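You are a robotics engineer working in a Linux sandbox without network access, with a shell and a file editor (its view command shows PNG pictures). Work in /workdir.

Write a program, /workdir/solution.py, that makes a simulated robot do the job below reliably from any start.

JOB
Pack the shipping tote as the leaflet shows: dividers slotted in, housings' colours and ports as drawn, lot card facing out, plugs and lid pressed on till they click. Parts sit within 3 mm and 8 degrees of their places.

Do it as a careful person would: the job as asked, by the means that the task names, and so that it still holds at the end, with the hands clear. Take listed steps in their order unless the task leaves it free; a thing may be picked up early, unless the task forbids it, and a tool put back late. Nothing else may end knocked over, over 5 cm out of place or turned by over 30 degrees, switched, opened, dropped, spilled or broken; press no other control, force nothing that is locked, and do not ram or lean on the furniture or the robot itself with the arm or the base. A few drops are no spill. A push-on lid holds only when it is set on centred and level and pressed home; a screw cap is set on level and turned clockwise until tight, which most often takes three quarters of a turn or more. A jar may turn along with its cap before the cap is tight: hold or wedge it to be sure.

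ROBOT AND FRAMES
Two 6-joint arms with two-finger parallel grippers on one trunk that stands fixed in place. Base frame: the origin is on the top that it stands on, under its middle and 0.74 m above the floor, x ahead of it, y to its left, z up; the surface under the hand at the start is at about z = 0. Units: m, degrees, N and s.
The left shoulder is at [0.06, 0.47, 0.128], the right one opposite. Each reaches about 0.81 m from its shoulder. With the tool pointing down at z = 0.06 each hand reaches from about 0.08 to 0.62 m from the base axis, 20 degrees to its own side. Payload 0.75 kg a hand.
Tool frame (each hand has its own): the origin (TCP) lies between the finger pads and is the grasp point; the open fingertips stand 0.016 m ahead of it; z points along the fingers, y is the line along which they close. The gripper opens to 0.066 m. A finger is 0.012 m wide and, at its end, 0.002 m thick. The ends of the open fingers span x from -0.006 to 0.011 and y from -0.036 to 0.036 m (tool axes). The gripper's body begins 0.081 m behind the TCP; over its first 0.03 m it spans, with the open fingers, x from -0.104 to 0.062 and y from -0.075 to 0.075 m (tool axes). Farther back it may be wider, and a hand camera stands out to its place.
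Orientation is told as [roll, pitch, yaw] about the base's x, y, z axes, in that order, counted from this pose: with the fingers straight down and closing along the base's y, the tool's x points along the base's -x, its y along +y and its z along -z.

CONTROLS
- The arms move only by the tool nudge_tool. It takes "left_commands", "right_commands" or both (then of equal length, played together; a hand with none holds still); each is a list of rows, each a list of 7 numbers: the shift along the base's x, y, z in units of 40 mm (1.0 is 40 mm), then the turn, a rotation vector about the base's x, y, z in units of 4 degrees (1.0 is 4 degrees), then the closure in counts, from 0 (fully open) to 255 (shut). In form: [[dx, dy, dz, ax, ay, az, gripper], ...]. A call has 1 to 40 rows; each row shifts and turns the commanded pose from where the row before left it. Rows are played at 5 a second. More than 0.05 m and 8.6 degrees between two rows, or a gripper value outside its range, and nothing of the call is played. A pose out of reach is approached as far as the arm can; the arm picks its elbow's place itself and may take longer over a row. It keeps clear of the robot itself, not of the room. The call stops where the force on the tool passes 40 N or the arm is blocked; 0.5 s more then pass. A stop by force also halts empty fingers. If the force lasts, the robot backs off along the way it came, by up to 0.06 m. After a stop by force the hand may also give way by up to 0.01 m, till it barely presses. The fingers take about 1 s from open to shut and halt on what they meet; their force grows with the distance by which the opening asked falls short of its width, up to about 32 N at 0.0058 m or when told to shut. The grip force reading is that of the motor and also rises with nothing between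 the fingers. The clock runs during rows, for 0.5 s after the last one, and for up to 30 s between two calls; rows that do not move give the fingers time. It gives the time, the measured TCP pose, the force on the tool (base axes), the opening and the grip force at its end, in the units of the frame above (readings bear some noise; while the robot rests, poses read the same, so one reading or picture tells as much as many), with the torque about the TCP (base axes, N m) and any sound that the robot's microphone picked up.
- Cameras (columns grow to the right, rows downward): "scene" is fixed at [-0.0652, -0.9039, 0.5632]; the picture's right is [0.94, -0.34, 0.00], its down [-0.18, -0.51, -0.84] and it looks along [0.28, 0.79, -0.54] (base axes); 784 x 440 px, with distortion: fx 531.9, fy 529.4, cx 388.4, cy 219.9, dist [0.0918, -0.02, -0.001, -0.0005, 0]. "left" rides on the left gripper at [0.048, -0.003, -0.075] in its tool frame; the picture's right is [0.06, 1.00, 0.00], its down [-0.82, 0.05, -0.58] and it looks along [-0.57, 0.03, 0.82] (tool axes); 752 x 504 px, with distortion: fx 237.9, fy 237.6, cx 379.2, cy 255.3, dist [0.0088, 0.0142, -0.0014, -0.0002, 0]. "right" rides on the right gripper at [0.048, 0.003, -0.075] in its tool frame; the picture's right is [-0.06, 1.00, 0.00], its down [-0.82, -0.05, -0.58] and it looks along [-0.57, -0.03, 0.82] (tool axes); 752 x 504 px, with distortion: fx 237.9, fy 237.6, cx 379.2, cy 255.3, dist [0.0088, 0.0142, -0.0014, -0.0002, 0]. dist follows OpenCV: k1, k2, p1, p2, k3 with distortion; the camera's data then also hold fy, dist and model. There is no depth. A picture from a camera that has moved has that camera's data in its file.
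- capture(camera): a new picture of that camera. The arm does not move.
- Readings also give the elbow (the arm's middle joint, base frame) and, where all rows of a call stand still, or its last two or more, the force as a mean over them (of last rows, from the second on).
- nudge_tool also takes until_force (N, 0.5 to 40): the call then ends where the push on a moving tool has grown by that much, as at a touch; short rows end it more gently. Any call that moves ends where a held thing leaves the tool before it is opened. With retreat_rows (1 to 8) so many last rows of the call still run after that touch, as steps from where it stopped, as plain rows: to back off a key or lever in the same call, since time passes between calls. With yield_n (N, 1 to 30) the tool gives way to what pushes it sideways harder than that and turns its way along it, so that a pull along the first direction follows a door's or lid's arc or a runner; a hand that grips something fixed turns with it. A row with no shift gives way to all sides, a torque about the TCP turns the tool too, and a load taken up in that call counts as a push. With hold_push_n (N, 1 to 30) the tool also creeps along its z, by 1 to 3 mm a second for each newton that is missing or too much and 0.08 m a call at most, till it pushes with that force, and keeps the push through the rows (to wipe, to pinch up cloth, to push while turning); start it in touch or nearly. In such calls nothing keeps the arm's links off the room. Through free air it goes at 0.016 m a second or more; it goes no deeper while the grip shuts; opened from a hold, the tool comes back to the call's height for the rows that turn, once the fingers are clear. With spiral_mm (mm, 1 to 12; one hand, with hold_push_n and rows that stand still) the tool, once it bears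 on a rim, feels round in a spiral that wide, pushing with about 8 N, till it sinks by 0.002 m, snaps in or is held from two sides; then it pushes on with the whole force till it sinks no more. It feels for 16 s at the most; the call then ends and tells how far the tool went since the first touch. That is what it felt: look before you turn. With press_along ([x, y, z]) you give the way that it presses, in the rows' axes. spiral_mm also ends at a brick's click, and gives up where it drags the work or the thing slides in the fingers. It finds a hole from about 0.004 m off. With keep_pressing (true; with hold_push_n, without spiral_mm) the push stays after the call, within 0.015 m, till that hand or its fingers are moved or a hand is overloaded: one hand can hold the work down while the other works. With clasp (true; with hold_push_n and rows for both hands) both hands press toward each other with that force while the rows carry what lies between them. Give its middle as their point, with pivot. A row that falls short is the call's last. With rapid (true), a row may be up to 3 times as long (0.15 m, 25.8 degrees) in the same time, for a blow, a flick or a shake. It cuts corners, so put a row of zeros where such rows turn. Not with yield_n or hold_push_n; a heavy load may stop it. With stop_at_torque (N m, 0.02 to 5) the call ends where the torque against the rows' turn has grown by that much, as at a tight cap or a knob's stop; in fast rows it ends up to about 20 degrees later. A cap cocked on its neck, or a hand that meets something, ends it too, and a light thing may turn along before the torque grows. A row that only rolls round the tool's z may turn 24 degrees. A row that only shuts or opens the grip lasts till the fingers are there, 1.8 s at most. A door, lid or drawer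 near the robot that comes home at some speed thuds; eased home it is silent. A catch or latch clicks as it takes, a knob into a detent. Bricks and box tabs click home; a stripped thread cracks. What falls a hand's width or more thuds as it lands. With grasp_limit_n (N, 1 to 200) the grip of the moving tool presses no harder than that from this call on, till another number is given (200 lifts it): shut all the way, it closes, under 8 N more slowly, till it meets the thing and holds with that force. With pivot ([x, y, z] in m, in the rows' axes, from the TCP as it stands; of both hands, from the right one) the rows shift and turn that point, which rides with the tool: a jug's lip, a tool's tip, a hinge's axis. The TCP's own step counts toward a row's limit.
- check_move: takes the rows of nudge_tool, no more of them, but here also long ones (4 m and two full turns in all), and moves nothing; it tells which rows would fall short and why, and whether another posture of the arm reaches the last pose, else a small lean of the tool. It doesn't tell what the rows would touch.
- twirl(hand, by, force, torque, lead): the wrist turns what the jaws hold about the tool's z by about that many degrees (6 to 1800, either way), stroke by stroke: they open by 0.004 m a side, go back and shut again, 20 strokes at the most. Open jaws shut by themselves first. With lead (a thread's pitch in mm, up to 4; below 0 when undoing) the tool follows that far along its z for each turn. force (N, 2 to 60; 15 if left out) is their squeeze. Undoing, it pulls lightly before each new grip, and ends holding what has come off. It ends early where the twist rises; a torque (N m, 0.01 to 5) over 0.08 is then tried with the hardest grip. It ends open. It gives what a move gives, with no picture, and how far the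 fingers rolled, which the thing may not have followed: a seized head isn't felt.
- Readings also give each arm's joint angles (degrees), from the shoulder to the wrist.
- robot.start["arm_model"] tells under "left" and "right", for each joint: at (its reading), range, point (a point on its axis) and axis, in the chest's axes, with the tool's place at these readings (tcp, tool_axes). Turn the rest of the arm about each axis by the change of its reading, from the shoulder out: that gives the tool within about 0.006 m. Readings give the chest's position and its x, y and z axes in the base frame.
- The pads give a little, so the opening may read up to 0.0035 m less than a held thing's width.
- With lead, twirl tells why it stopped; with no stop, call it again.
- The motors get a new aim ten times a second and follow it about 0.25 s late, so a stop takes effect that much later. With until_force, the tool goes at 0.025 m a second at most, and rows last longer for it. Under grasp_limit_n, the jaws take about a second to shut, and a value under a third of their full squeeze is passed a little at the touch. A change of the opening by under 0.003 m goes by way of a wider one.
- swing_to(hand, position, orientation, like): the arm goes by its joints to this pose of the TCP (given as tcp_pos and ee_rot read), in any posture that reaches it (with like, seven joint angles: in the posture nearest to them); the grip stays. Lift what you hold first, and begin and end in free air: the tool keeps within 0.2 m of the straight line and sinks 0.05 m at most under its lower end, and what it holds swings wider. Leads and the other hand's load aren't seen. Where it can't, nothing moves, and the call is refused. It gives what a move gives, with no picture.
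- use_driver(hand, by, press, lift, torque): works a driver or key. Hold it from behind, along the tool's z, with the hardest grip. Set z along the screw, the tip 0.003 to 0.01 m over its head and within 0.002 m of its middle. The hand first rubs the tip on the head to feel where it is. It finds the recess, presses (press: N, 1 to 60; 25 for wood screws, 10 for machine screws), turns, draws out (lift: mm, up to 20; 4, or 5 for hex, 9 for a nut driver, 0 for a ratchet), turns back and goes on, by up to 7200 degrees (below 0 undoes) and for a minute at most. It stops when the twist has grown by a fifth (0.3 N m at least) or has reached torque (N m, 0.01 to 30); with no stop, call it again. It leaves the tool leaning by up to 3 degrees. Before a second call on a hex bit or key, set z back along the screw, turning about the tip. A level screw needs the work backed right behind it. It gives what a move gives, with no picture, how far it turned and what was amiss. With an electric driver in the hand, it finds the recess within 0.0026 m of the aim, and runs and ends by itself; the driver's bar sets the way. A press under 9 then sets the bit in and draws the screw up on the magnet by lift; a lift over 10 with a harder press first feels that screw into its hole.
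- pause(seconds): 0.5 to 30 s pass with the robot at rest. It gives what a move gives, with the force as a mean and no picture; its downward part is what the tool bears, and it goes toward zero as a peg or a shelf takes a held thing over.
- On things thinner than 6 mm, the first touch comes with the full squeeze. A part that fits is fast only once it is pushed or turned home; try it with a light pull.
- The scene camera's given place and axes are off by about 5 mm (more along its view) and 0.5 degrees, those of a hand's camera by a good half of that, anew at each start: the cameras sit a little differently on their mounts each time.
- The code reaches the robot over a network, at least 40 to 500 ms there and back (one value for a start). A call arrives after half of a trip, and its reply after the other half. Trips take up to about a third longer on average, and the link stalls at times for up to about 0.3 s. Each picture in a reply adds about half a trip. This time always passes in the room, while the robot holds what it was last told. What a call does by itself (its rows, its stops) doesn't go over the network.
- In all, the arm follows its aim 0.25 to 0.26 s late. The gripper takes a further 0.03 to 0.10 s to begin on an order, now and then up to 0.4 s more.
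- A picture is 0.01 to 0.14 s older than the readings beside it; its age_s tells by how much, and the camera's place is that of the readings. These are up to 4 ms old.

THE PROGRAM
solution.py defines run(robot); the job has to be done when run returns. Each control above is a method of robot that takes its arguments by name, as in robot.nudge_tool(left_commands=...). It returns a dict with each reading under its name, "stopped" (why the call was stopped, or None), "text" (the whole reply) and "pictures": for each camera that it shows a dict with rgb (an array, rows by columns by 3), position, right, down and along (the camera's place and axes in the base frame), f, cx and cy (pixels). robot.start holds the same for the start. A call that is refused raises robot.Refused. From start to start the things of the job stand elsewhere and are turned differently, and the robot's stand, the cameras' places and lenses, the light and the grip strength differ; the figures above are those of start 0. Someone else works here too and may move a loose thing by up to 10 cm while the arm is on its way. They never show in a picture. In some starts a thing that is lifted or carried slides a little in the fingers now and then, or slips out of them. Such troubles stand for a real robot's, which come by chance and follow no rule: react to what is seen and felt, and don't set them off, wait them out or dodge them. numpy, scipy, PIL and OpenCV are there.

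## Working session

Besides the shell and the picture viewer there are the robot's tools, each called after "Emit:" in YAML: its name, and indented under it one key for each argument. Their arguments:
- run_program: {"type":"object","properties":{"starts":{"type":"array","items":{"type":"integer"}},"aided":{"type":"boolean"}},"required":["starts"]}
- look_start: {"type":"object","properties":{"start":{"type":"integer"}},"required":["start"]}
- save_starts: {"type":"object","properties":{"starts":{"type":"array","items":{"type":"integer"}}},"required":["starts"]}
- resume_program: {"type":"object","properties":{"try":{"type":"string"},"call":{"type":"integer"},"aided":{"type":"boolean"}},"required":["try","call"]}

Start 0 reads:
time_s: 0.0
left_tcp_pos: [0.2884, 0.006, 0.2162]
left_ee_rot: [0.9, 0.5, -0.2]
left_wrist_force: [-0.2, -0.4, -0.2]
left_wrist_torque: [-0.02, -0.03, 0.02]
left_width: 0.066
left_grip_force: 0.1
left_joint angles: [63.8, 39.2, 0.0, 32.8, 0.1, 109.1, 63.5]
left_elbow: [0.1639, 0.259, 0.323]
right_tcp_pos: [0.3617, -0.3427, 0.3006]
right_ee_rot: [-0.2, 0.7, 0.3]
right_wrist_force: [-0.2, 0.7, -0.2]
right_wrist_torque: [0.02, 0.01, -0.03]
right_width: 0.066
right_grip_force: 0.0
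right_joint angles: [22.8, -4.2, 0.0, 80.9, 0.1, 104.0, 22.5]
right_elbow: [0.095, -0.4549, 0.4321]
chest position: [-0.0, -0.0001, 0.1279]
chest axes: [[1.0, 0.0004, 0.0], [-0.0004, 1.0, 0.0], [0.0, 0.0, 1.0]]
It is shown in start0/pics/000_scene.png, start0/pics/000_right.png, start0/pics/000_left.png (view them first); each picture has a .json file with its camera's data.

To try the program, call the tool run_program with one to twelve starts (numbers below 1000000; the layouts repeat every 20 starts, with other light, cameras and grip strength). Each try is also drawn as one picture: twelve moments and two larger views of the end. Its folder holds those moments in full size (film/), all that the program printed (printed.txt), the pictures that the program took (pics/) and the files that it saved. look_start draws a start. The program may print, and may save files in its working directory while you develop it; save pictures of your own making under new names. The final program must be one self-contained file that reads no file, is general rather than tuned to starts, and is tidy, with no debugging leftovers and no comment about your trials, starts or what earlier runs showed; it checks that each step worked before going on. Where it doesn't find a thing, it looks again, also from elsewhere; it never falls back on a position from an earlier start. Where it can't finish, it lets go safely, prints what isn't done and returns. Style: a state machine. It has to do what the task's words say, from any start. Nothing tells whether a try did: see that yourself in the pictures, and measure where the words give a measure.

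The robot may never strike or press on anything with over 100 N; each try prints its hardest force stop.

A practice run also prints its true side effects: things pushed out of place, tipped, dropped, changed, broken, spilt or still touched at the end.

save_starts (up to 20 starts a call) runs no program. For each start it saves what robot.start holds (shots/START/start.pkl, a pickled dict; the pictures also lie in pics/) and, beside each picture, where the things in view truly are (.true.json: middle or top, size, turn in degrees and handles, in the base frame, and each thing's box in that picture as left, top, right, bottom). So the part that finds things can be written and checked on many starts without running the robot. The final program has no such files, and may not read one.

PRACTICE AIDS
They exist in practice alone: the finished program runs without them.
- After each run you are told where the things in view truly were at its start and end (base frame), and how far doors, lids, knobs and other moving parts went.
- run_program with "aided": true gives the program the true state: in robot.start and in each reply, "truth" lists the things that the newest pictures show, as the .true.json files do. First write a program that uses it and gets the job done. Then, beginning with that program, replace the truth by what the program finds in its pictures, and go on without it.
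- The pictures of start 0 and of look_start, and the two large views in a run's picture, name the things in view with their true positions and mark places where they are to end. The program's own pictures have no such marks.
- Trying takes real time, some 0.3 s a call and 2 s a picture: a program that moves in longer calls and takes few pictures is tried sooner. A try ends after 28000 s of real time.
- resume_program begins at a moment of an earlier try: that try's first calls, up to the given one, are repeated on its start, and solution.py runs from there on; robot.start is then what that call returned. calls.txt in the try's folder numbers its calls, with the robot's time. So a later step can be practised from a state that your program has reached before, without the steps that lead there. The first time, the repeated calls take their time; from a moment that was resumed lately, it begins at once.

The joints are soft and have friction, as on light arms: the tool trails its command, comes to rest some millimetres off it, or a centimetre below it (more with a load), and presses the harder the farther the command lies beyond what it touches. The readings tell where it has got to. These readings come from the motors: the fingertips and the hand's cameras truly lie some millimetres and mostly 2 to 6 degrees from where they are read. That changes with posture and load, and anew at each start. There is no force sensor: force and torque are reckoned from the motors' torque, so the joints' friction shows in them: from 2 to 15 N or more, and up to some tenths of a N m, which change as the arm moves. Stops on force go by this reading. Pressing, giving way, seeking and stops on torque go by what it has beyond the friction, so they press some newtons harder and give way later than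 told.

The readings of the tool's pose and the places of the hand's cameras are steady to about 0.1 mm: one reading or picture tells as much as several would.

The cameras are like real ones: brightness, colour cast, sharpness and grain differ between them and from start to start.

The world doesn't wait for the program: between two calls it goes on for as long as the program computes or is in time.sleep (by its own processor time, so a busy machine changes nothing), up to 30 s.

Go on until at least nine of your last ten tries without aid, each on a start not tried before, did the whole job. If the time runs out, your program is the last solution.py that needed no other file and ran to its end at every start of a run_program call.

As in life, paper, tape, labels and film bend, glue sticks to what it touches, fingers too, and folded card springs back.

```bash
cd /workdir && ls -laR . | head -50 && cat start0/pics/*.json && nproc && free -g && python3 -c "import cv2,scipy,numpy;print(cv2.__version__,scipy.__version__,numpy.__version__)"
```

```text
.:
total 16
drwxr-xr-x  4 agent agent 4096 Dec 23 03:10 .
drwxr-xr-x 22 root  root  4096 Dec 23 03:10 ..
drwxr-xr-x  2 agent agent 4096 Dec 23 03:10 pics
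drwxr-xr-x  3 agent agent 4096 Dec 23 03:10 start0

./pics:
total 8
drwxr-xr-x 2 agent agent 4096 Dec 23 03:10 .
drwxr-xr-x 4 agent agent 4096 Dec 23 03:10 ..

./start0:
total 12
drwxr-xr-x 3 agent agent 4096 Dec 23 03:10 .
drwxr-xr-x 4 agent agent 4096 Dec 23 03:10 ..
drwxr-xr-x 2 agent agent 4096 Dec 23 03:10 pics

./start0/pics:
total 1452
drwxr-xr-x 2 agent agent   4096 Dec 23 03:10 .
drwxr-xr-x 3 agent agent   4096 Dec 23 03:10 ..
-rw-r--r-- 1 agent agent    276 Jan  1  1970 000_left.json
-rw-r--r-- 1 agent agent 456475 Jan  1  1970 000_left.png
-rw-r--r-- 1 agent agent    279 Jan  1  1970 000_right.json
-rw-r--r-- 1 agent agent 524954 Jan  1  1970 000_right.png
-rw-r--r-- 1 agent agent    277 Jan  1  1970 000_scene.json
-rw-r--r-- 1 agent agent 476315 Jan  1  1970 000_scene.png
{"position": [0.2414, 0.0029, 0.2923], "right": [-0.057, 0.9983, 0.0157], "down": [0.8211, 0.0378, 0.5694], "along": [0.5678, 0.0453, -0.8218], "f": 237.9, "cx": 379.2, "cy": 255.3, "fy": 237.6, "dist": [0.0088, 0.0142, -0.0014, -0.0002, 0], "model": "radial", "age_s": 0.073}{"position": [0.315, -0.3384, 0.3769], "right": [0.0547, 0.9985, -0.0043], "down": [0.8233, -0.0427, 0.5659], "along": [0.5649, -0.0346, -0.8244], "f": 237.9, "cx": 379.2, "cy": 255.3, "fy": 237.6, "dist": [0.0088, 0.0142, -0.0014, -0.0002, 0], "model": "radial", "age_s": 0.096}{"position": [-0.0652, -0.9039, 0.5632], "right": [0.9419, -0.3358, 0.0], "down": [-0.1809, -0.5074, -0.8425], "along": [0.2829, 0.7936, -0.5386], "f": 531.9, "cx": 388.4, "cy": 219.9, "fy": 529.4, "dist": [0.0918, -0.02, -0.001, -0.0005, 0], "model": "radial", "age_s": 0.079}2
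               total        used        free      shared  buff/cache   available
Mem:               3           0           3           0           0           3
Swap:              0           0           0
4.12.0 1.16.1 2.3.5
```

View /workdir/start0/pics/000_scene.png

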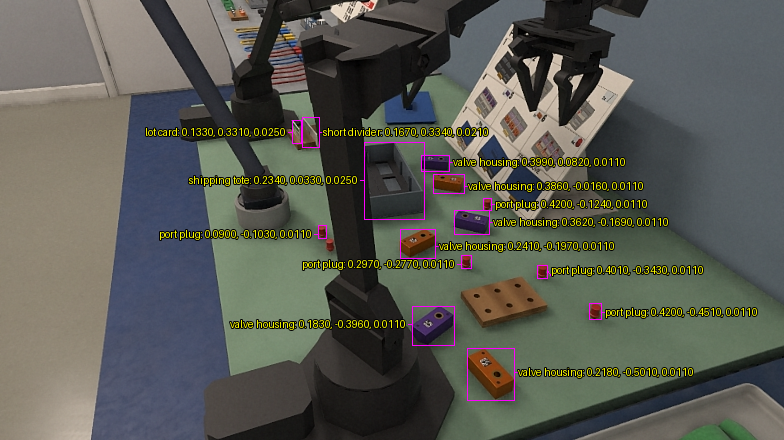

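View /workdir/start0/pics/000_right.png

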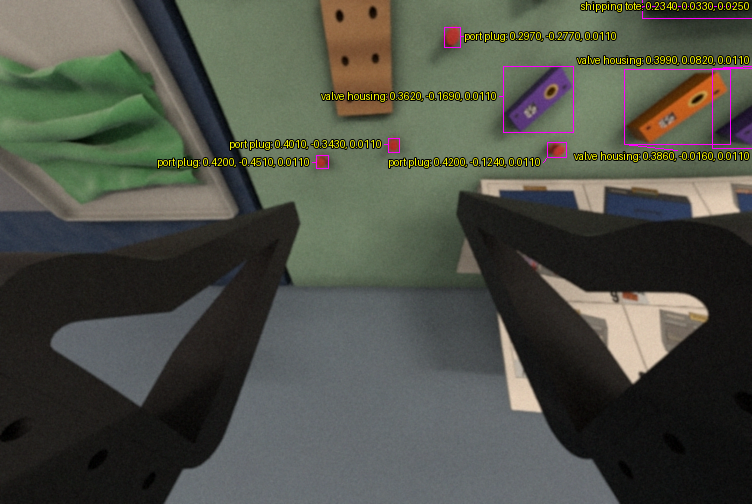

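View /workdir/start0/pics/000_left.png

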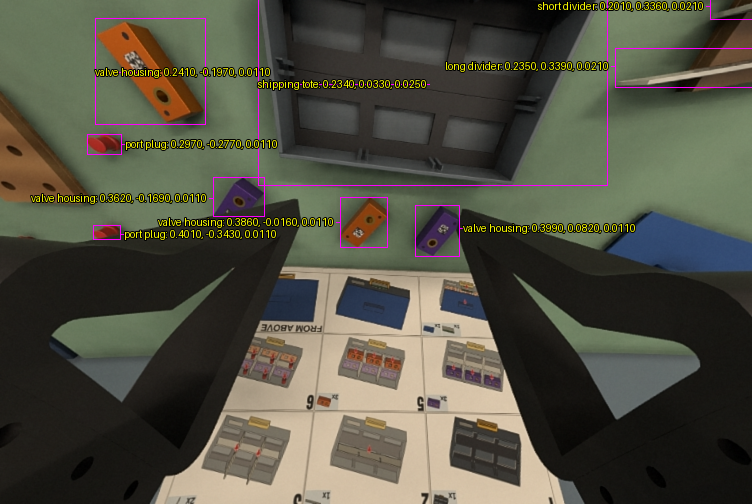

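Emit:
save_starts:
  starts: [0,1,2,3,4,5,6,7,8,9,10,11,12,13,14,15,16,17,18,19]

```text
shots/0: start.pkl, pics/000_scene.true.json, pics/000_right.true.json, pics/000_left.true.json
shots/1: start.pkl, pics/000_scene.true.json, pics/000_right.true.json, pics/000_left.true.json
shots/2: start.pkl, pics/000_scene.true.json, pics/000_right.true.json, pics/000_left.true.json
shots/3: start.pkl, pics/000_scene.true.json, pics/000_right.true.json, pics/000_left.true.json
shots/4: start.pkl, pics/000_scene.true.json, pics/000_right.true.json, pics/000_left.true.json
shots/5: start.pkl, pics/000_scene.true.json, pics/000_right.true.json, pics/000_left.true.json
shots/6: start.pkl, pics/000_scene.true.json, pics/000_right.true.json, pics/000_left.true.json
shots/7: start.pkl, pics/000_scene.true.json, pics/000_right.true.json, pics/000_left.true.json
shots/8: start.pkl, pics/000_scene.true.json, pics/000_right.true.json, pics/000_left.true.json
shots/9: start.pkl, pics/000_scene.true.json, pics/000_right.true.json, pics/000_left.true.json
shots/10: start.pkl, pics/000_scene.true.json, pics/000_right.true.json, pics/000_left.true.json
shots/11: start.pkl, pics/000_scene.true.json, pics/000_right.true.json, pics/000_left.true.json
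shots/12: start.pkl, pics/000_scene.true.json, pics/000_right.true.json, pics/000_left.true.json
shots/13: start.pkl, pics/000_scene.true.json, pics/000_right.true.json, pics/000_left.true.json
shots/14: start.pkl, pics/000_scene.true.json, pics/000_right.true.json, pics/000_left.true.json
shots/15: start.pkl, pics/000_scene.true.json, pics/000_right.true.json, pics/000_left.true.json
shots/16: start.pkl, pics/000_scene.true.json, pics/000_right.true.json, pics/000_left.true.json
shots/17: start.pkl, pics/000_scene.true.json, pics/000_right.true.json, pics/000_left.true.json
shots/18: start.pkl, pics/000_scene.true.json, pics/000_right.true.json, pics/000_left.true.json
shots/19: start.pkl, pics/000_scene.true.json, pics/000_right.true.json, pics/000_left.true.json
```

Emit:
look_start:
  start: 1

```text
time_s: 0.0
left_tcp_pos: [0.3346, 0.1103, 0.2495]
left_ee_rot: [0.7, 0.7, -0.3]
left_wrist_force: [-0.1, 0.3, 0.3]
left_wrist_torque: [-0.05, -0.03, 0.0]
left_width: 0.0661
left_grip_force: 0.0
left_joint angles: [52.6, 20.9, 0.0, 57.2, 0.1, 103.0, 52.3]
left_elbow: [0.1589, 0.341, 0.3869]
right_tcp_pos: [0.3252, -0.1351, 0.2178]
right_ee_rot: [-0.7, 0.5, 0.2]
right_wrist_force: [-0.6, -0.3, -0.3]
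right_wrist_torque: [0.01, 0.0, 0.0]
right_width: 0.0661
right_grip_force: 0.2
right_joint angles: [51.6, 14.0, 0.0, 73.5, 0.0, 93.3, 51.4]
right_elbow: [0.141, -0.3679, 0.405]
chest position: [0.0001, -0.0, 0.128]
chest axes: [[1.0, 0.0, 0.0], [0.0, 1.0, 0.0], [0.0, 0.0, 1.0]]
pictures: runs/002_start1/pics/000_scene.png, runs/002_start1/pics/000_right.png, runs/002_start1/pics/000_left.png
```

```bash
cd /workdir && ls shots/0 shots/0/pics runs/* && cat shots/0/pics/000_scene.true.json && echo && cat shots/0/pics/000_left.true.json && python3 -c "
import pickle
d=pickle.load(open('shots/0/start.pkl','rb'))
for k,v in d.items():
    if k=='pictures':
        for c,p in v.items(): print(c,{a:(b if a!='rgb' else b.shape) for a,b in p.items()})
    else: print(repr(k),v)
"
```

```text
runs/002_start1:
pics

shots/0:
pics
start.pkl

shots/0/pics:
000_left.json
000_left.png
000_left.true.json
000_right.json
000_right.png
000_right.true.json
000_scene.json
000_scene.png
000_scene.true.json
{"time_s": 0.0, "things": [{"name": "shipping tote", "centre": [0.234, 0.033, 0.025], "size": [0.232, 0.154, 0.05], "yaw": -97.0, "tilt": 0, "foot_top_z": [0.0, 0.05], "box": [364, 142, 424, 219]}, {"name": "long divider", "centre": [0.235, 0.339, 0.021], "size": [0.222, 0.003, 0.032], "yaw": -86.0, "tilt": 0, "foot_top_z": [0.005, 0.037]}, {"name": "short divider", "centre": [0.201, 0.336, 0.021], "size": [0.126, 0.003, 0.032], "yaw": -86.0, "tilt": 0, "foot_top_z": [0.005, 0.037]}, {"name": "short divider", "centre": [0.167, 0.334, 0.021], "size": [0.126, 0.003, 0.032], "yaw": -86.0, "tilt": 0, "foot_top_z": [0.005, 0.037], "box": [302, 117, 319, 147]}, {"name": "lot card", "centre": [0.133, 0.331, 0.025], "size": [0.06, 0.002, 0.04], "yaw": -86.0, "tilt": 0, "foot_top_z": [0.005, 0.045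], "box": [292, 120, 301, 143]}, {"name": "valve housing", "centre": [0.399, 0.082, 0.011], "size": [0.06, 0.028, 0.022], "yaw": 151.0, "tilt": 0, "foot_top_z": [0.0, 0.022], "box": [421, 155, 449, 171]}, {"name": "valve housing", "centre": [0.183, -0.396, 0.011], "size": [0.06, 0.028, 0.022], "yaw": -156.0, "tilt": 0, "foot_top_z": [0.0, 0.022], "box": [412, 306, 454, 345]}, {"name": "valve housing", "centre": [0.362, -0.169, 0.011], "size": [0.06, 0.028, 0.022], "yaw": -44.0, "tilt": 0, "foot_top_z": [0.0, 0.022], "box": [454, 210, 489, 234]}, {"name": "valve housing", "centre": [0.218, -0.501, 0.011], "size": [0.06, 0.028, 0.022], "yaw": 100.0, "tilt": 0, "foot_top_z": [0.0, 0.022], "box": [467, 348, 514, 400]}, {"name": "valve housing", "centre": [0.386, -0.016, 0.011], "size": [0.06, 0.028, 0.022], "yaw": -40.0, "tilt": 0, "foot_top_z": [0.0, 0.022], "box": [433, 174, 464, 193]}, {"name": "valve housing", "centre": [0.241, -0.197, 0.011], "size": [0.06, 0.028, 0.022], "yaw": -161.0, "tilt": 0, "foot_top_z": [0.0, 0.022], "box": [400, 229, 435, 258]}, {"name": "port plug", "centre": [0.09, -0.103, 0.011], "size": [0.015, 0.015, 0.021], "yaw": -152.0, "tilt": 0, "foot_top_z": [0.0, 0.021], "box": [318, 225, 326, 238]}, {"name": "port plug", "centre": [0.297, -0.277, 0.011], "size": [0.015, 0.015, 0.021], "yaw": -121.0, "tilt": 0, "foot_top_z": [0.0, 0.021], "box": [461, 255, 471, 268]}, {"name": "port plug", "centre": [0.401, -0.343, 0.011], "size": [0.015, 0.015, 0.021], "yaw": 80.0, "tilt": 0, "foot_top_z": [0.0, 0.021], "box": [537, 265, 547, 278]}, {"name": "port plug", "centre": [0.42, -0.124, 0.011], "size": [0.015, 0.015, 0.021], "yaw": 31.0, "tilt": 0, "foot_top_z": [0.0, 0.021], "box": [483, 198, 491, 210]}, {"name": "port plug", "centre": [0.42, -0.451, 0.011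], "size": [0.015, 0.015, 0.021], "yaw": 146.0, "tilt": 0, "foot_top_z": [0.0, 0.021], "box": [589, 303, 601, 319]}]}
{"time_s": 0.0, "things": [{"name": "shipping tote", "centre": [0.234, 0.033, 0.025], "size": [0.232, 0.154, 0.05], "yaw": -97.0, "tilt": 0, "foot_top_z": [0.0, 0.05], "box": [258, -12, 607, 185]}, {"name": "long divider", "centre": [0.235, 0.339, 0.021], "size": [0.222, 0.003, 0.032], "yaw": -86.0, "tilt": 0, "foot_top_z": [0.005, 0.037], "box": [615, 48, 811, 87]}, {"name": "short divider", "centre": [0.201, 0.336, 0.021], "size": [0.126, 0.003, 0.032], "yaw": -86.0, "tilt": 0, "foot_top_z": [0.005, 0.037], "box": [710, -16, 824, 19]}, {"name": "short divider", "centre": [0.167, 0.334, 0.021], "size": [0.126, 0.003, 0.032], "yaw": -86.0, "tilt": 0, "foot_top_z": [0.005, 0.037]}, {"name": "lot card", "centre": [0.133, 0.331, 0.025], "size": [0.06, 0.002, 0.04], "yaw": -86.0, "tilt": 0, "foot_top_z": [0.005, 0.045]}, {"name": "valve housing", "centre": [0.399, 0.082, 0.011], "size": [0.06, 0.028, 0.022], "yaw": 151.0, "tilt": 0, "foot_top_z": [0.0, 0.022], "box": [415, 205, 459, 256]}, {"name": "valve housing", "centre": [0.183, -0.396, 0.011], "size": [0.06, 0.028, 0.022], "yaw": -156.0, "tilt": 0, "foot_top_z": [0.0, 0.022]}, {"name": "valve housing", "centre": [0.362, -0.169, 0.011], "size": [0.06, 0.028, 0.022], "yaw": -44.0, "tilt": 0, "foot_top_z": [0.0, 0.022], "box": [213, 177, 264, 216]}, {"name": "valve housing", "centre": [0.218, -0.501, 0.011], "size": [0.06, 0.028, 0.022], "yaw": 100.0, "tilt": 0, "foot_top_z": [0.0, 0.022]}, {"name": "valve housing", "centre": [0.386, -0.016, 0.011], "size": [0.06, 0.028, 0.022], "yaw": -40.0, "tilt": 0, "foot_top_z": [0.0, 0.022], "box": [340, 197, 387, 247]}, {"name": "valve housing", "centre": [0.241, -0.197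, 0.011], "size": [0.06, 0.028, 0.022], "yaw": -161.0, "tilt": 0, "foot_top_z": [0.0, 0.022], "box": [95, 18, 205, 124]}, {"name": "port plug", "centre": [0.09, -0.103, 0.011], "size": [0.015, 0.015, 0.021], "yaw": -152.0, "tilt": 0, "foot_top_z": [0.0, 0.021]}, {"name": "port plug", "centre": [0.297, -0.277, 0.011], "size": [0.015, 0.015, 0.021], "yaw": -121.0, "tilt": 0, "foot_top_z": [0.0, 0.021], "box": [87, 134, 121, 154]}, {"name": "port plug", "centre": [0.401, -0.343, 0.011], "size": [0.015, 0.015, 0.021], "yaw": 80.0, "tilt": 0, "foot_top_z": [0.0, 0.021], "box": [93, 225, 120, 239]}, {"name": "port plug", "centre": [0.42, -0.124, 0.011], "size": [0.015, 0.015, 0.021], "yaw": 31.0, "tilt": 0, "foot_top_z": [0.0, 0.021]}, {"name": "port plug", "centre": [0.42, -0.451, 0.011], "size": [0.015, 0.015, 0.021], "yaw": 146.0, "tilt": 0, "foot_top_z": [0.0, 0.021]}]}'stopped' None
'text' time_s: 0.0
left_tcp_pos: [0.2884, 0.006, 0.2162]
left_ee_rot: [0.9, 0.5, -0.2]
left_wrist_force: [-0.2, -0.4, -0.2]
left_wrist_torque: [-0.02, -0.03, 0.02]
left_width: 0.066
left_grip_force: 0.1
left_joint angles: [63.8, 39.2, 0.0, 32.8, 0.1, 109.1, 63.5]
left_elbow: [0.1639, 0.259, 0.323]
right_tcp_pos: [0.3617, -0.3427, 0.3006]
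right_ee_rot: [-0.2, 0.7, 0.3]
right_wrist_force: [-0.2, 0.7, -0.2]
right_wrist_torque: [0.02, 0.01, -0.03]
right_width: 0.066
right_grip_force: 0.0
right_joint angles: [22.8, -4.2, 0.0, 80.9, 0.1, 104.0, 22.5]
right_elbow: [0.095, -0.4549, 0.4321]
chest position: [-0.0, -0.0001, 0.1279]
chest axes: [[1.0, 0.0004, 0.0], [-0.0004, 1.0, 0.0], [0.0, 0.0, 1.0]]
'time_s' 0.0
'left_tcp_pos' [0.2884, 0.006, 0.2162]
'left_ee_rot' [0.9, 0.5, -0.2]
'left_wrist_force' [-0.2, -0.4, -0.2]
'left_wrist_torque' [-0.02, -0.03, 0.02]
'left_width' 0.066
'left_grip_force' 0.1
'left_joint angles' [63.8, 39.2, 0.0, 32.8, 0.1, 109.1, 63.5]
'left_elbow' [0.1639, 0.259, 0.323]
'right_tcp_pos' [0.3617, -0.3427, 0.3006]
'right_ee_rot' [-0.2, 0.7, 0.3]
'right_wrist_force' [-0.2, 0.7, -0.2]
'right_wrist_torque' [0.02, 0.01, -0.03]
'right_width' 0.066
'right_grip_force' 0.0
'right_joint angles' [22.8, -4.2, 0.0, 80.9, 0.1, 104.0, 22.5]
'right_elbow' [0.095, -0.4549, 0.4321]
'chest position' [-0.0, -0.0001, 0.1279]
'chest axes' [[1.0, 0.0004, 0.0], [-0.0004, 1.0, 0.0], [0.0, 0.0, 1.0]]
scene {'position': array([-0.0652, -0.9039,  0.5632]), 'right': array([ 0.9419, -0.3358,  0.    ]), 'down': array([-0.1809, -0.5074, -0.8425]), 'along': array([ 0.2829,  0.7936, -0.5386]), 'f': 531.9, 'cx': 388.4, 'cy': 219.9, 'fy': 529.4, 'dist': array([ 0.0918, -0.02  , -0.001 , -0.0005,  0.    ]), 'model': 'radial', 'age_s': 0.079, 'rgb': (440, 784, 3)}
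right {'position': array([ 0.315 , -0.3384,  0.3769]), 'right': array([ 0.0547,  0.9985, -0.0043]), 'down': array([ 0.8233, -0.0427,  0.5659]), 'along': array([ 0.5649, -0.0346, -0.8244]), 'f': 237.9, 'cx': 379.2, 'cy': 255.3, 'fy': 237.6, 'dist': array([ 0.0088,  0.0142, -0.0014, -0.0002,  0.    ]), 'model': 'radial', 'age_s': 0.096, 'rgb': (504, 752, 3)}
left {'position': array([0.2414, 0.0029, 0.2923]), 'right': array([-0.057 ,  0.9983,  0.0157]), 'down': array([0.8211, 0.0378, 0.5694]), 'along': array([ 0.5678,  0.0453, -0.8218]), 'f': 237.9, 'cx': 379.2, 'cy': 255.3, 'fy': 237.6, 'dist': array([ 0.0088,  0.0142, -0.0014, -0.0002,  0.    ]), 'model': 'radial', 'age_s': 0.073, 'rgb': (504, 752, 3)}
'arm_model' {'left': {'at': [63.76, 39.16, 0.0, 32.79, 0.05, 109.07, 63.53], 'range': [[-175.0, 175.0], [-104.0, 70.0], [0.0, 0.0], [2.0, 178.0], [-175.0, 175.0], [-105.0, 126.0], [-175.0, 175.0]], 'point': [[0.06, 0.47, -0.048], [0.06, 0.47, 0.0], [0.06, 0.47, 0.0], [0.1642, 0.2587, 0.195], [0.2482, 0.0881, 0.257], [0.2903, 0.0028, 0.288], [0.2894, 0.0044, 0.1833]], 'axis': [[0.0, 0.0, -1.0], [0.897, 0.4421, 0.0], [0.0, 0.0, 0.0], [0.897, 0.4421, 0.0], [-0.4203, 0.8528, -0.3098], [0.8971, 0.4418, -0.0009], [0.0086, -0.0156, 0.9998]], 'slides': [False, False, False, False, False, False, False], 'tcp': [0.2886, 0.0059, 0.0883], 'tool_axes': [[-1.0, 0.0035, 0.0079], [0.0036, 0.9999, 0.0155], [-0.0078, 0.0156, -0.9998]]}, 'right': {'at': [22.8, -4.16, 0.0, 80.9, 0.09, 103.98, 22.53], 'range': [[-175.0, 175.0], [-104.0, 70.0], [0.0, 0.0], [2.0, 178.0], [-175.0, 175.0], [-105.0, 126.0], [-175.0, 175.0]], 'point': [[0.06, -0.47, -0.048], [0.06, -0.47, 0.0], [0.06, -0.47, 0.0], [0.0947, -0.4554, 0.3036], [0.2742, -0.38, 0.3494], [0.3639, -0.3422, 0.3724], [0.3626, -0.3426, 0.2676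]], 'axis': [[0.0, 0.0, 1.0], [-0.3876, 0.9218, 0.0], [0.0, 0.0, 0.0], [-0.3876, 0.9218, 0.0], [0.8973, 0.3772, 0.2293], [-0.3879, 0.9217, 0.0015], [-0.0122, -0.0035, -0.9999]], 'slides': [False, False, False, False, False, False, False], 'tcp': [0.3615, -0.3429, 0.1726], 'tool_axes': [[-0.9999, -0.0042, 0.0114], [-0.0043, 1.0, -0.0035], [-0.0114, -0.0035, -0.9999]]}}
```

View /workdir/runs/002_start1/pics/000_scene.png

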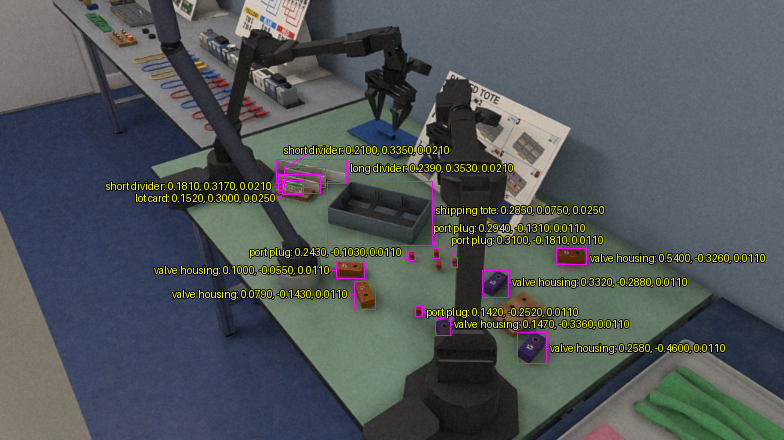

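View /workdir/runs/002_start1/pics/000_left.png

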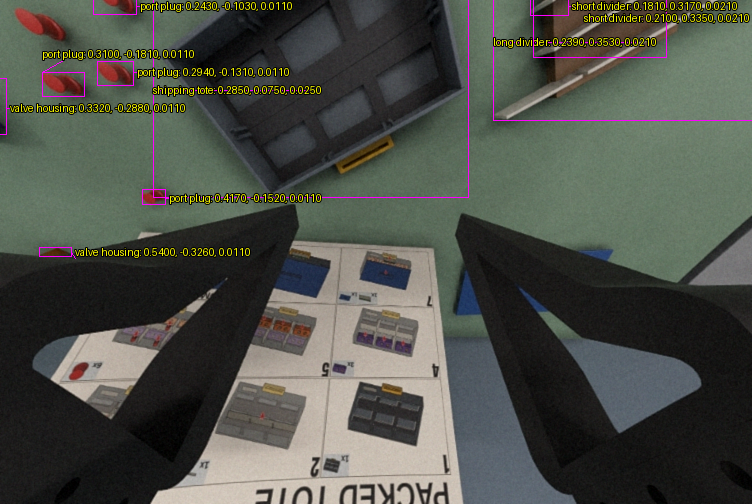

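View /workdir/runs/002_start1/pics/000_right.png

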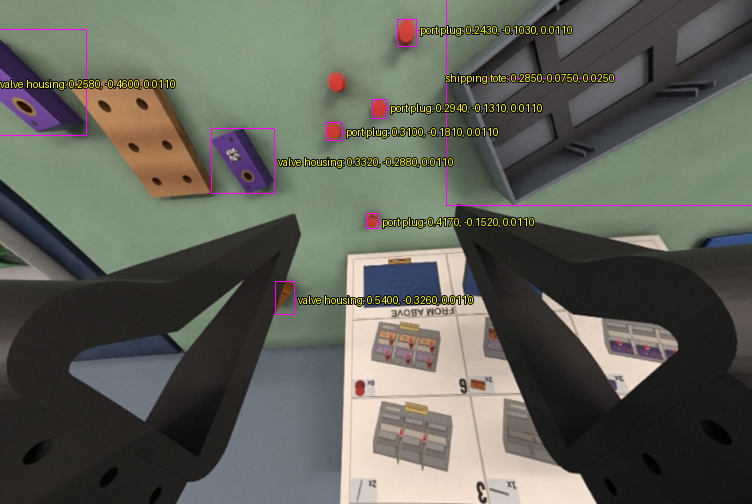

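```bash
cd /workdir && mkdir -p v && cat > mont.py <<'E'
import cv2,numpy as np,sys
def mont(files,cols,out,scale=1.0,labels=None):
    ims=[cv2.imread(f) if isinstance(f,str) else f for f in files]
    ims=[cv2.resize(i,None,fx=scale,fy=scale,interpolation=cv2.INTER_AREA if scale<1 else cv2.INTER_CUBIC) for i in ims]
    h=max(i.shape[0] for i in ims);w=max(i.shape[1] for i in ims)
    rows=(len(ims)+cols-1)//cols
    M=np.zeros((rows*h,cols*w,3),np.uint8)
    for k,i in enumerate(ims):
        i=i.copy()
        if labels: cv2.putText(i,str(labels[k]),(5,18),0,0.6,(0,255,255),2)
        M[(k//cols)*h:(k//cols)*h+i.shape[0],(k%cols)*w:(k%cols)*w+i.shape[1]]=i
    cv2.imwrite(out,M)
E
python3 -c "
from mont import *
mont([f'shots/{i}/pics/000_scene.png' for i in range(0,9)],3,'v/m1.png',0.8,list(range(9)))
mont([f'shots/{i}/pics/000_scene.png' for i in range(9,20)],3,'v/m2.png',0.8,list(range(9,20)))
"
python3 - <<'E'
import json
for s in range(20):
    T={}
    for c in ['scene','left','right']:
        for t in json.load(open(f'/workdir/shots/{s}/pics/000_{c}.true.json'))['things']:
            T[(t['name'],tuple(t['centre']))]=t
    print('---',s, json.load(open(f'/workdir/shots/{s}/pics/000_scene.json'))['position'])
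    by={}
    for (n,c),t in sorted(T.items()):
        by.setdefault((n,tuple(t['size'])),[]).append((c[0],c[1],int(t['yaw']))+((t['tilt'],) if t['tilt'] else ())+ tuple((k,v) for k,v in t.items() if k not in('name','centre','size','yaw','tilt','foot_top_z','box')))
    for k,v in by.items(): print(k[0] if s else k, v)
E
```

```text
--- 0 [-0.0652, -0.9039, 0.5632]
('long divider', (0.222, 0.003, 0.032)) [(0.235, 0.339, -86)]
('lot card', (0.06, 0.002, 0.04)) [(0.133, 0.331, -86)]
('port plug', (0.015, 0.015, 0.021)) [(0.09, -0.103, -152), (0.297, -0.277, -121), (0.401, -0.343, 80), (0.42, -0.451, 146), (0.42, -0.124, 31)]
('shipping tote', (0.232, 0.154, 0.05)) [(0.234, 0.033, -97)]
('short divider', (0.126, 0.003, 0.032)) [(0.167, 0.334, -86), (0.201, 0.336, -86)]
('valve housing', (0.06, 0.028, 0.022)) [(0.183, -0.396, -156), (0.218, -0.501, 100), (0.241, -0.197, -161), (0.362, -0.169, -44), (0.386, -0.016, -40), (0.399, 0.082, 151)]
--- 1 [-0.4225, -0.914, 0.9001]
long divider [(0.239, 0.353, -58)]
lot card [(0.152, 0.3, -58)]
port plug [(0.142, -0.252, 169), (0.243, -0.103, 13), (0.294, -0.131, -138), (0.31, -0.181, 31), (0.417, -0.152, 85)]
shipping tote [(0.285, 0.075, 120)]
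short divider [(0.181, 0.317, -58), (0.21, 0.335, -58)]
valve housing [(0.079, -0.143, 71), (0.1, -0.055, 137), (0.147, -0.336, -109), (0.258, -0.46, -168), (0.332, -0.288, -168), (0.54, -0.326, 138)]
--- 2 [-0.0652, 0.0217, 1.1651]
long divider [(0.365, 0.378, -83)]
lot card [(0.264, 0.366, -83)]
port plug [(0.199, -0.059, -173), (0.295, -0.136, -32), (0.315, -0.204, -28), (0.354, -0.259, 77), (0.544, -0.358, 132)]
shipping tote [(0.341, 0.058, -84)]
short divider [(0.298, 0.37, -83), (0.332, 0.374, -83)]
valve housing [(0.253, -0.245, -49), (0.366, -0.139, 147), (0.383, -0.501, -82), (0.417, -0.284, -175), (0.475, -0.018, 53), (0.494, -0.281, -122)]
--- 3 [-0.1113, -0.9123, 0.5765]
long divider [(0.279, 0.337, -115)]
lot card [(0.187, 0.381, -115)]
port plug [(0.297, -0.241, 78), (0.326, -0.077, -138), (0.378, -0.212, 129), (0.381, -0.299, -93), (0.486, -0.178, 64)]
shipping tote [(0.31, 0.083, -89)]
short divider [(0.218, 0.366, -115), (0.249, 0.352, -115)]
valve housing [(0.113, -0.035, 127), (0.154, -0.137, 91), (0.156, -0.343, 141), (0.346, -0.152, 9), (0.454, 0.01, -103), (0.496, -0.469, 58)]
--- 4 [0.0493, -1.0151, 0.443]
long divider [(0.31, 0.307, -104)]
lot card [(0.211, 0.333, -104)]
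port plug [(0.104, -0.027, 20), (0.162, -0.07, -32), (0.179, -0.219, 175), (0.396, -0.321, 37), (0.465, -0.461, -122)]
shipping tote [(0.316, 0.008, 77)]
short divider [(0.244, 0.324, -104), (0.277, 0.316, -104)]
valve housing [(0.029, -0.319, 176), (0.1, -0.163, -155), (0.284, -0.229, -70), (0.329, -0.331, -10), (0.346, -0.214, 104), (0.54, -0.484, -105)]
--- 5 [-0.0959, -0.8705, 1.0892]
long divider [(0.254, 0.35, -72)]
lot card [(0.157, 0.319, -72)]
port plug [(0.195, -0.189, 175), (0.338, -0.243, -156), (0.338, -0.14, -68), (0.454, -0.353, -64), (0.498, -0.382, -166)]
shipping tote [(0.282, 0.068, 94)]
short divider [(0.19, 0.33, -72), (0.222, 0.34, -72)]
valve housing [(0.053, -0.162, 23), (0.118, -0.244, 35), (0.141, 0.104, 105), (0.167, -0.129, 59), (0.227, -0.259, -20), (0.242, -0.125, 79)]
--- 6 [-0.1356, 0.1093, 1.1207]
long divider [(0.217, 0.311, -76)]
lot card [(0.118, 0.286, -76)]
port plug [(0.15, -0.14, 2), (0.292, -0.541, -174), (0.323, -0.351, -30), (0.422, -0.186, 43), (0.519, -0.313, -13)]
shipping tote [(0.268, 0.027, -102)]
short divider [(0.151, 0.294, -76), (0.184, 0.303, -76)]
valve housing [(0.078, -0.184, -138), (0.099, -0.096, 60), (0.242, -0.32, -82), (0.265, -0.252, -11), (0.323, -0.181, 48), (0.417, -0.008, 47)]
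--- 7 [-0.0093, -0.9537, 0.3704]
long divider [(0.345, 0.37, -79)]
lot card [(0.245, 0.35, -79)]
port plug [(0.183, -0.392, 129), (0.195, -0.126, 32), (0.339, -0.53, -23), (0.377, -0.3, 60), (0.458, -0.383, 57), (0.46, -0.293, -111)]
shipping tote [(0.21, 0.102, 104)]
short divider [(0.278, 0.356, -79), (0.311, 0.363, -79)]
valve housing [(0.206, -0.222, 81), (0.314, -0.087, 98), (0.318, -0.225, 66), (0.416, -0.124, 154), (0.523, -0.281, 96)]
--- 8 [-0.2202, -1.1826, 0.7188]
long divider [(0.247, 0.328, -65)]
lot card [(0.154, 0.285, -65)]
port plug [(0.222, -0.306, 67), (0.227, -0.415, -25), (0.229, -0.502, 163), (0.267, -0.306, 78), (0.387, -0.455, 64)]
shipping tote [(0.267, 0.075, 90)]
short divider [(0.185, 0.299, -65), (0.216, 0.313, -65)]
valve housing [(0.258, -0.15, 53), (0.359, -0.252, -158), (0.395, -0.529, 21), (0.395, -0.085, 157), (0.445, 0.082, 152), (0.462, -0.291, 174)]
--- 9 [0.1061, -0.9124, 0.5195]
long divider [(0.3, 0.314, -52)]
lot card [(0.22, 0.251, -52)]
port plug [(0.252, -0.247, -74), (0.3, -0.476, -120), (0.467, -0.142, 48), (0.484, -0.094, -105), (0.617, -0.27, -146)]
shipping tote [(0.277, 0.057, -95)]
short divider [(0.247, 0.272, -52), (0.273, 0.293, -52)]
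valve housing [(0.201, -0.465, -86), (0.23, -0.322, -101), (0.332, -0.121, -172), (0.428, -0.229, -97), (0.517, -0.428, 124), (0.547, -0.309, -61)]
--- 10 [-0.1759, -0.5274, 0.9177]
long divider [(0.257, 0.341, -58)]
lot card [(0.171, 0.286, -58)]
port plug [(0.215, -0.319, -7), (0.259, -0.261, 119), (0.312, -0.213, 96), (0.352, -0.28, 98), (0.496, -0.46, 24)]
shipping tote [(0.257, 0.063, -69)]
short divider [(0.2, 0.304, -58), (0.228, 0.322, -58)]
valve housing [(0.092, -0.19, -106), (0.222, -0.389, 20), (0.403, -0.23, 77), (0.427, 0.04, -35), (0.435, -0.044, 113), (0.475, -0.294, -63)]
--- 11 [0.0535, -0.9113, 0.4926]
long divider [(0.312, 0.327, -70)]
lot card [(0.216, 0.291, -70)]
port plug [(0.199, -0.341, -43), (0.211, -0.306, -9), (0.318, -0.451, 19), (0.432, -0.084, -167), (0.478, -0.236, -131)]
shipping tote [(0.312, 0.065, -99)]
short divider [(0.248, 0.303, -70), (0.28, 0.315, -70)]
valve housing [(0.282, -0.267, 26), (0.3, -0.123, -99), (0.409, -0.281, 108), (0.483, 0.145, 63), (0.489, -0.023, 90), (0.516, -0.378, -93)]
--- 12 [-0.4223, -0.5973, 0.437]
long divider [(0.333, 0.272, -120)]
lot card [(0.245, 0.323, -120)]
port plug [(0.18, -0.14, 156), (0.21, -0.242, -159), (0.361, -0.256, -91), (0.439, -0.183, -71), (0.505, -0.323, -131)]
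shipping tote [(0.151, 0.034, -98)]
short divider [(0.275, 0.306, -120), (0.304, 0.289, -120)]
valve housing [(0.195, -0.315, -45), (0.302, -0.196, 148), (0.316, -0.115, -7), (0.467, -0.102, -10), (0.47, 0.056, -40), (0.614, -0.333, 130)]
--- 13 [-0.3244, 0.5351, 1.322]
long divider [(0.361, 0.316, -74)]
lot card [(0.263, 0.288, -74)]
port plug [(0.123, -0.11, 172), (0.143, -0.346, -173), (0.427, -0.22, -1), (0.453, -0.416, 35), (0.455, -0.167, 75)]
shipping tote [(0.273, 0.01, 115)]
short divider [(0.296, 0.297, -74), (0.329, 0.307, -74)]
valve housing [(0.165, -0.178, -38), (0.204, -0.404, -169), (0.298, -0.283, 107), (0.325, -0.574, -73), (0.443, -0.038, 62), (0.525, -0.385, -179)]
--- 14 [-0.105, 0.5818, 0.9517]
long divider [(0.302, 0.264, -95)]
lot card [(0.2, 0.274, -95)]
port plug [(0.192, -0.146, 25), (0.312, -0.284, 114), (0.363, -0.049, -147), (0.41, -0.072, 71), (0.434, -0.215, -41)]
shipping tote [(0.196, 0.002, -168)]
short divider [(0.234, 0.271, -95), (0.268, 0.267, -95)]
valve housing [(0.023, -0.244, 55), (0.263, -0.174, 109), (0.363, -0.557, 166), (0.376, -0.136, -176), (0.422, -0.309, 64), (0.469, -0.417, 1)]
--- 15 [-0.4774, -1.627, 1.4863]
long divider [(0.353, 0.367, -88)]
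lot card [(0.251, 0.363, -88)]
port plug [(0.201, -0.102, -3), (0.228, -0.159, 71), (0.42, -0.264, -115), (0.43, -0.492, -170), (0.48, -0.352, 168)]
shipping tote [(0.288, 0.071, -107)]
short divider [(0.285, 0.364, -88), (0.319, 0.365, -88)]
valve housing [(0.21, -0.361, -159), (0.324, -0.164, -69), (0.458, 0.168, 122), (0.461, -0.165, 99), (0.515, -0.466, 5), (0.61, -0.345, 23)]
--- 16 [0.0618, 0.163, 1.1333]
long divider [(0.291, 0.43, -87)]
port plug [(0.171, -0.172, 119), (0.2, -0.304, 143), (0.279, -0.371, 35), (0.474, -0.097, 46), (0.488, -0.319, -29), (0.621, -0.221, -26)]
shipping tote [(0.216, 0.084, 78)]
short divider [(0.223, 0.426, -87), (0.257, 0.428, -87)]
valve housing [(0.128, -0.127, -177), (0.186, -0.244, -159), (0.224, -0.133, 71), (0.354, -0.053, -104), (0.433, -0.241, -32), (0.458, 0.058, 126)]
--- 17 [0.0158, -0.8451, 0.522]
long divider [(0.335, 0.333, -85)]
lot card [(0.233, 0.324, -85)]
port plug [(0.153, -0.215, -13), (0.164, -0.137, 46), (0.195, -0.336, -67), (0.229, -0.25, -139), (0.463, -0.383, -8)]
shipping tote [(0.276, 0.068, -81)]
short divider [(0.267, 0.327, -85), (0.301, 0.33, -85)]
valve housing [(0.075, -0.101, 125), (0.35, -0.246, 93), (0.359, -0.107, 101), (0.404, -0.452, 173), (0.476, -0.197, -59), (0.476, -0.056, 49)]
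--- 18 [-0.3267, -0.6216, 0.645]
long divider [(0.244, 0.305, -55)]
lot card [(0.161, 0.246, -55)]
port plug [(0.312, -0.274, 4), (0.314, -0.313, -68), (0.409, -0.128, -178), (0.412, -0.204, -8), (0.56, -0.331, 11)]
shipping tote [(0.234, 0.044, 45)]
short divider [(0.188, 0.266, -55), (0.216, 0.286, -55)]
valve housing [(0.187, -0.156, -24), (0.193, -0.451, 102), (0.201, -0.274, -81), (0.303, -0.188, 121), (0.351, -0.496, -149), (0.5, -0.371, -93)]
--- 19 [-0.4333, 0.9756, 1.4618]
long divider [(0.305, 0.339, -110)]
lot card [(0.209, 0.374, -110)]
port plug [(0.083, 0.001, 153), (0.199, -0.231, 143), (0.269, -0.445, -33), (0.369, -0.104, -15), (0.55, -0.414, -149)]
shipping tote [(0.329, 0.05, -90)]
short divider [(0.241, 0.362, -110), (0.273, 0.35, -110)]
valve housing [(0.162, -0.003, -130), (0.277, -0.298, -135), (0.425, -0.174, -138), (0.45, 0.053, -115), (0.495, -0.154, -97), (0.505, -0.283, 6)]
```

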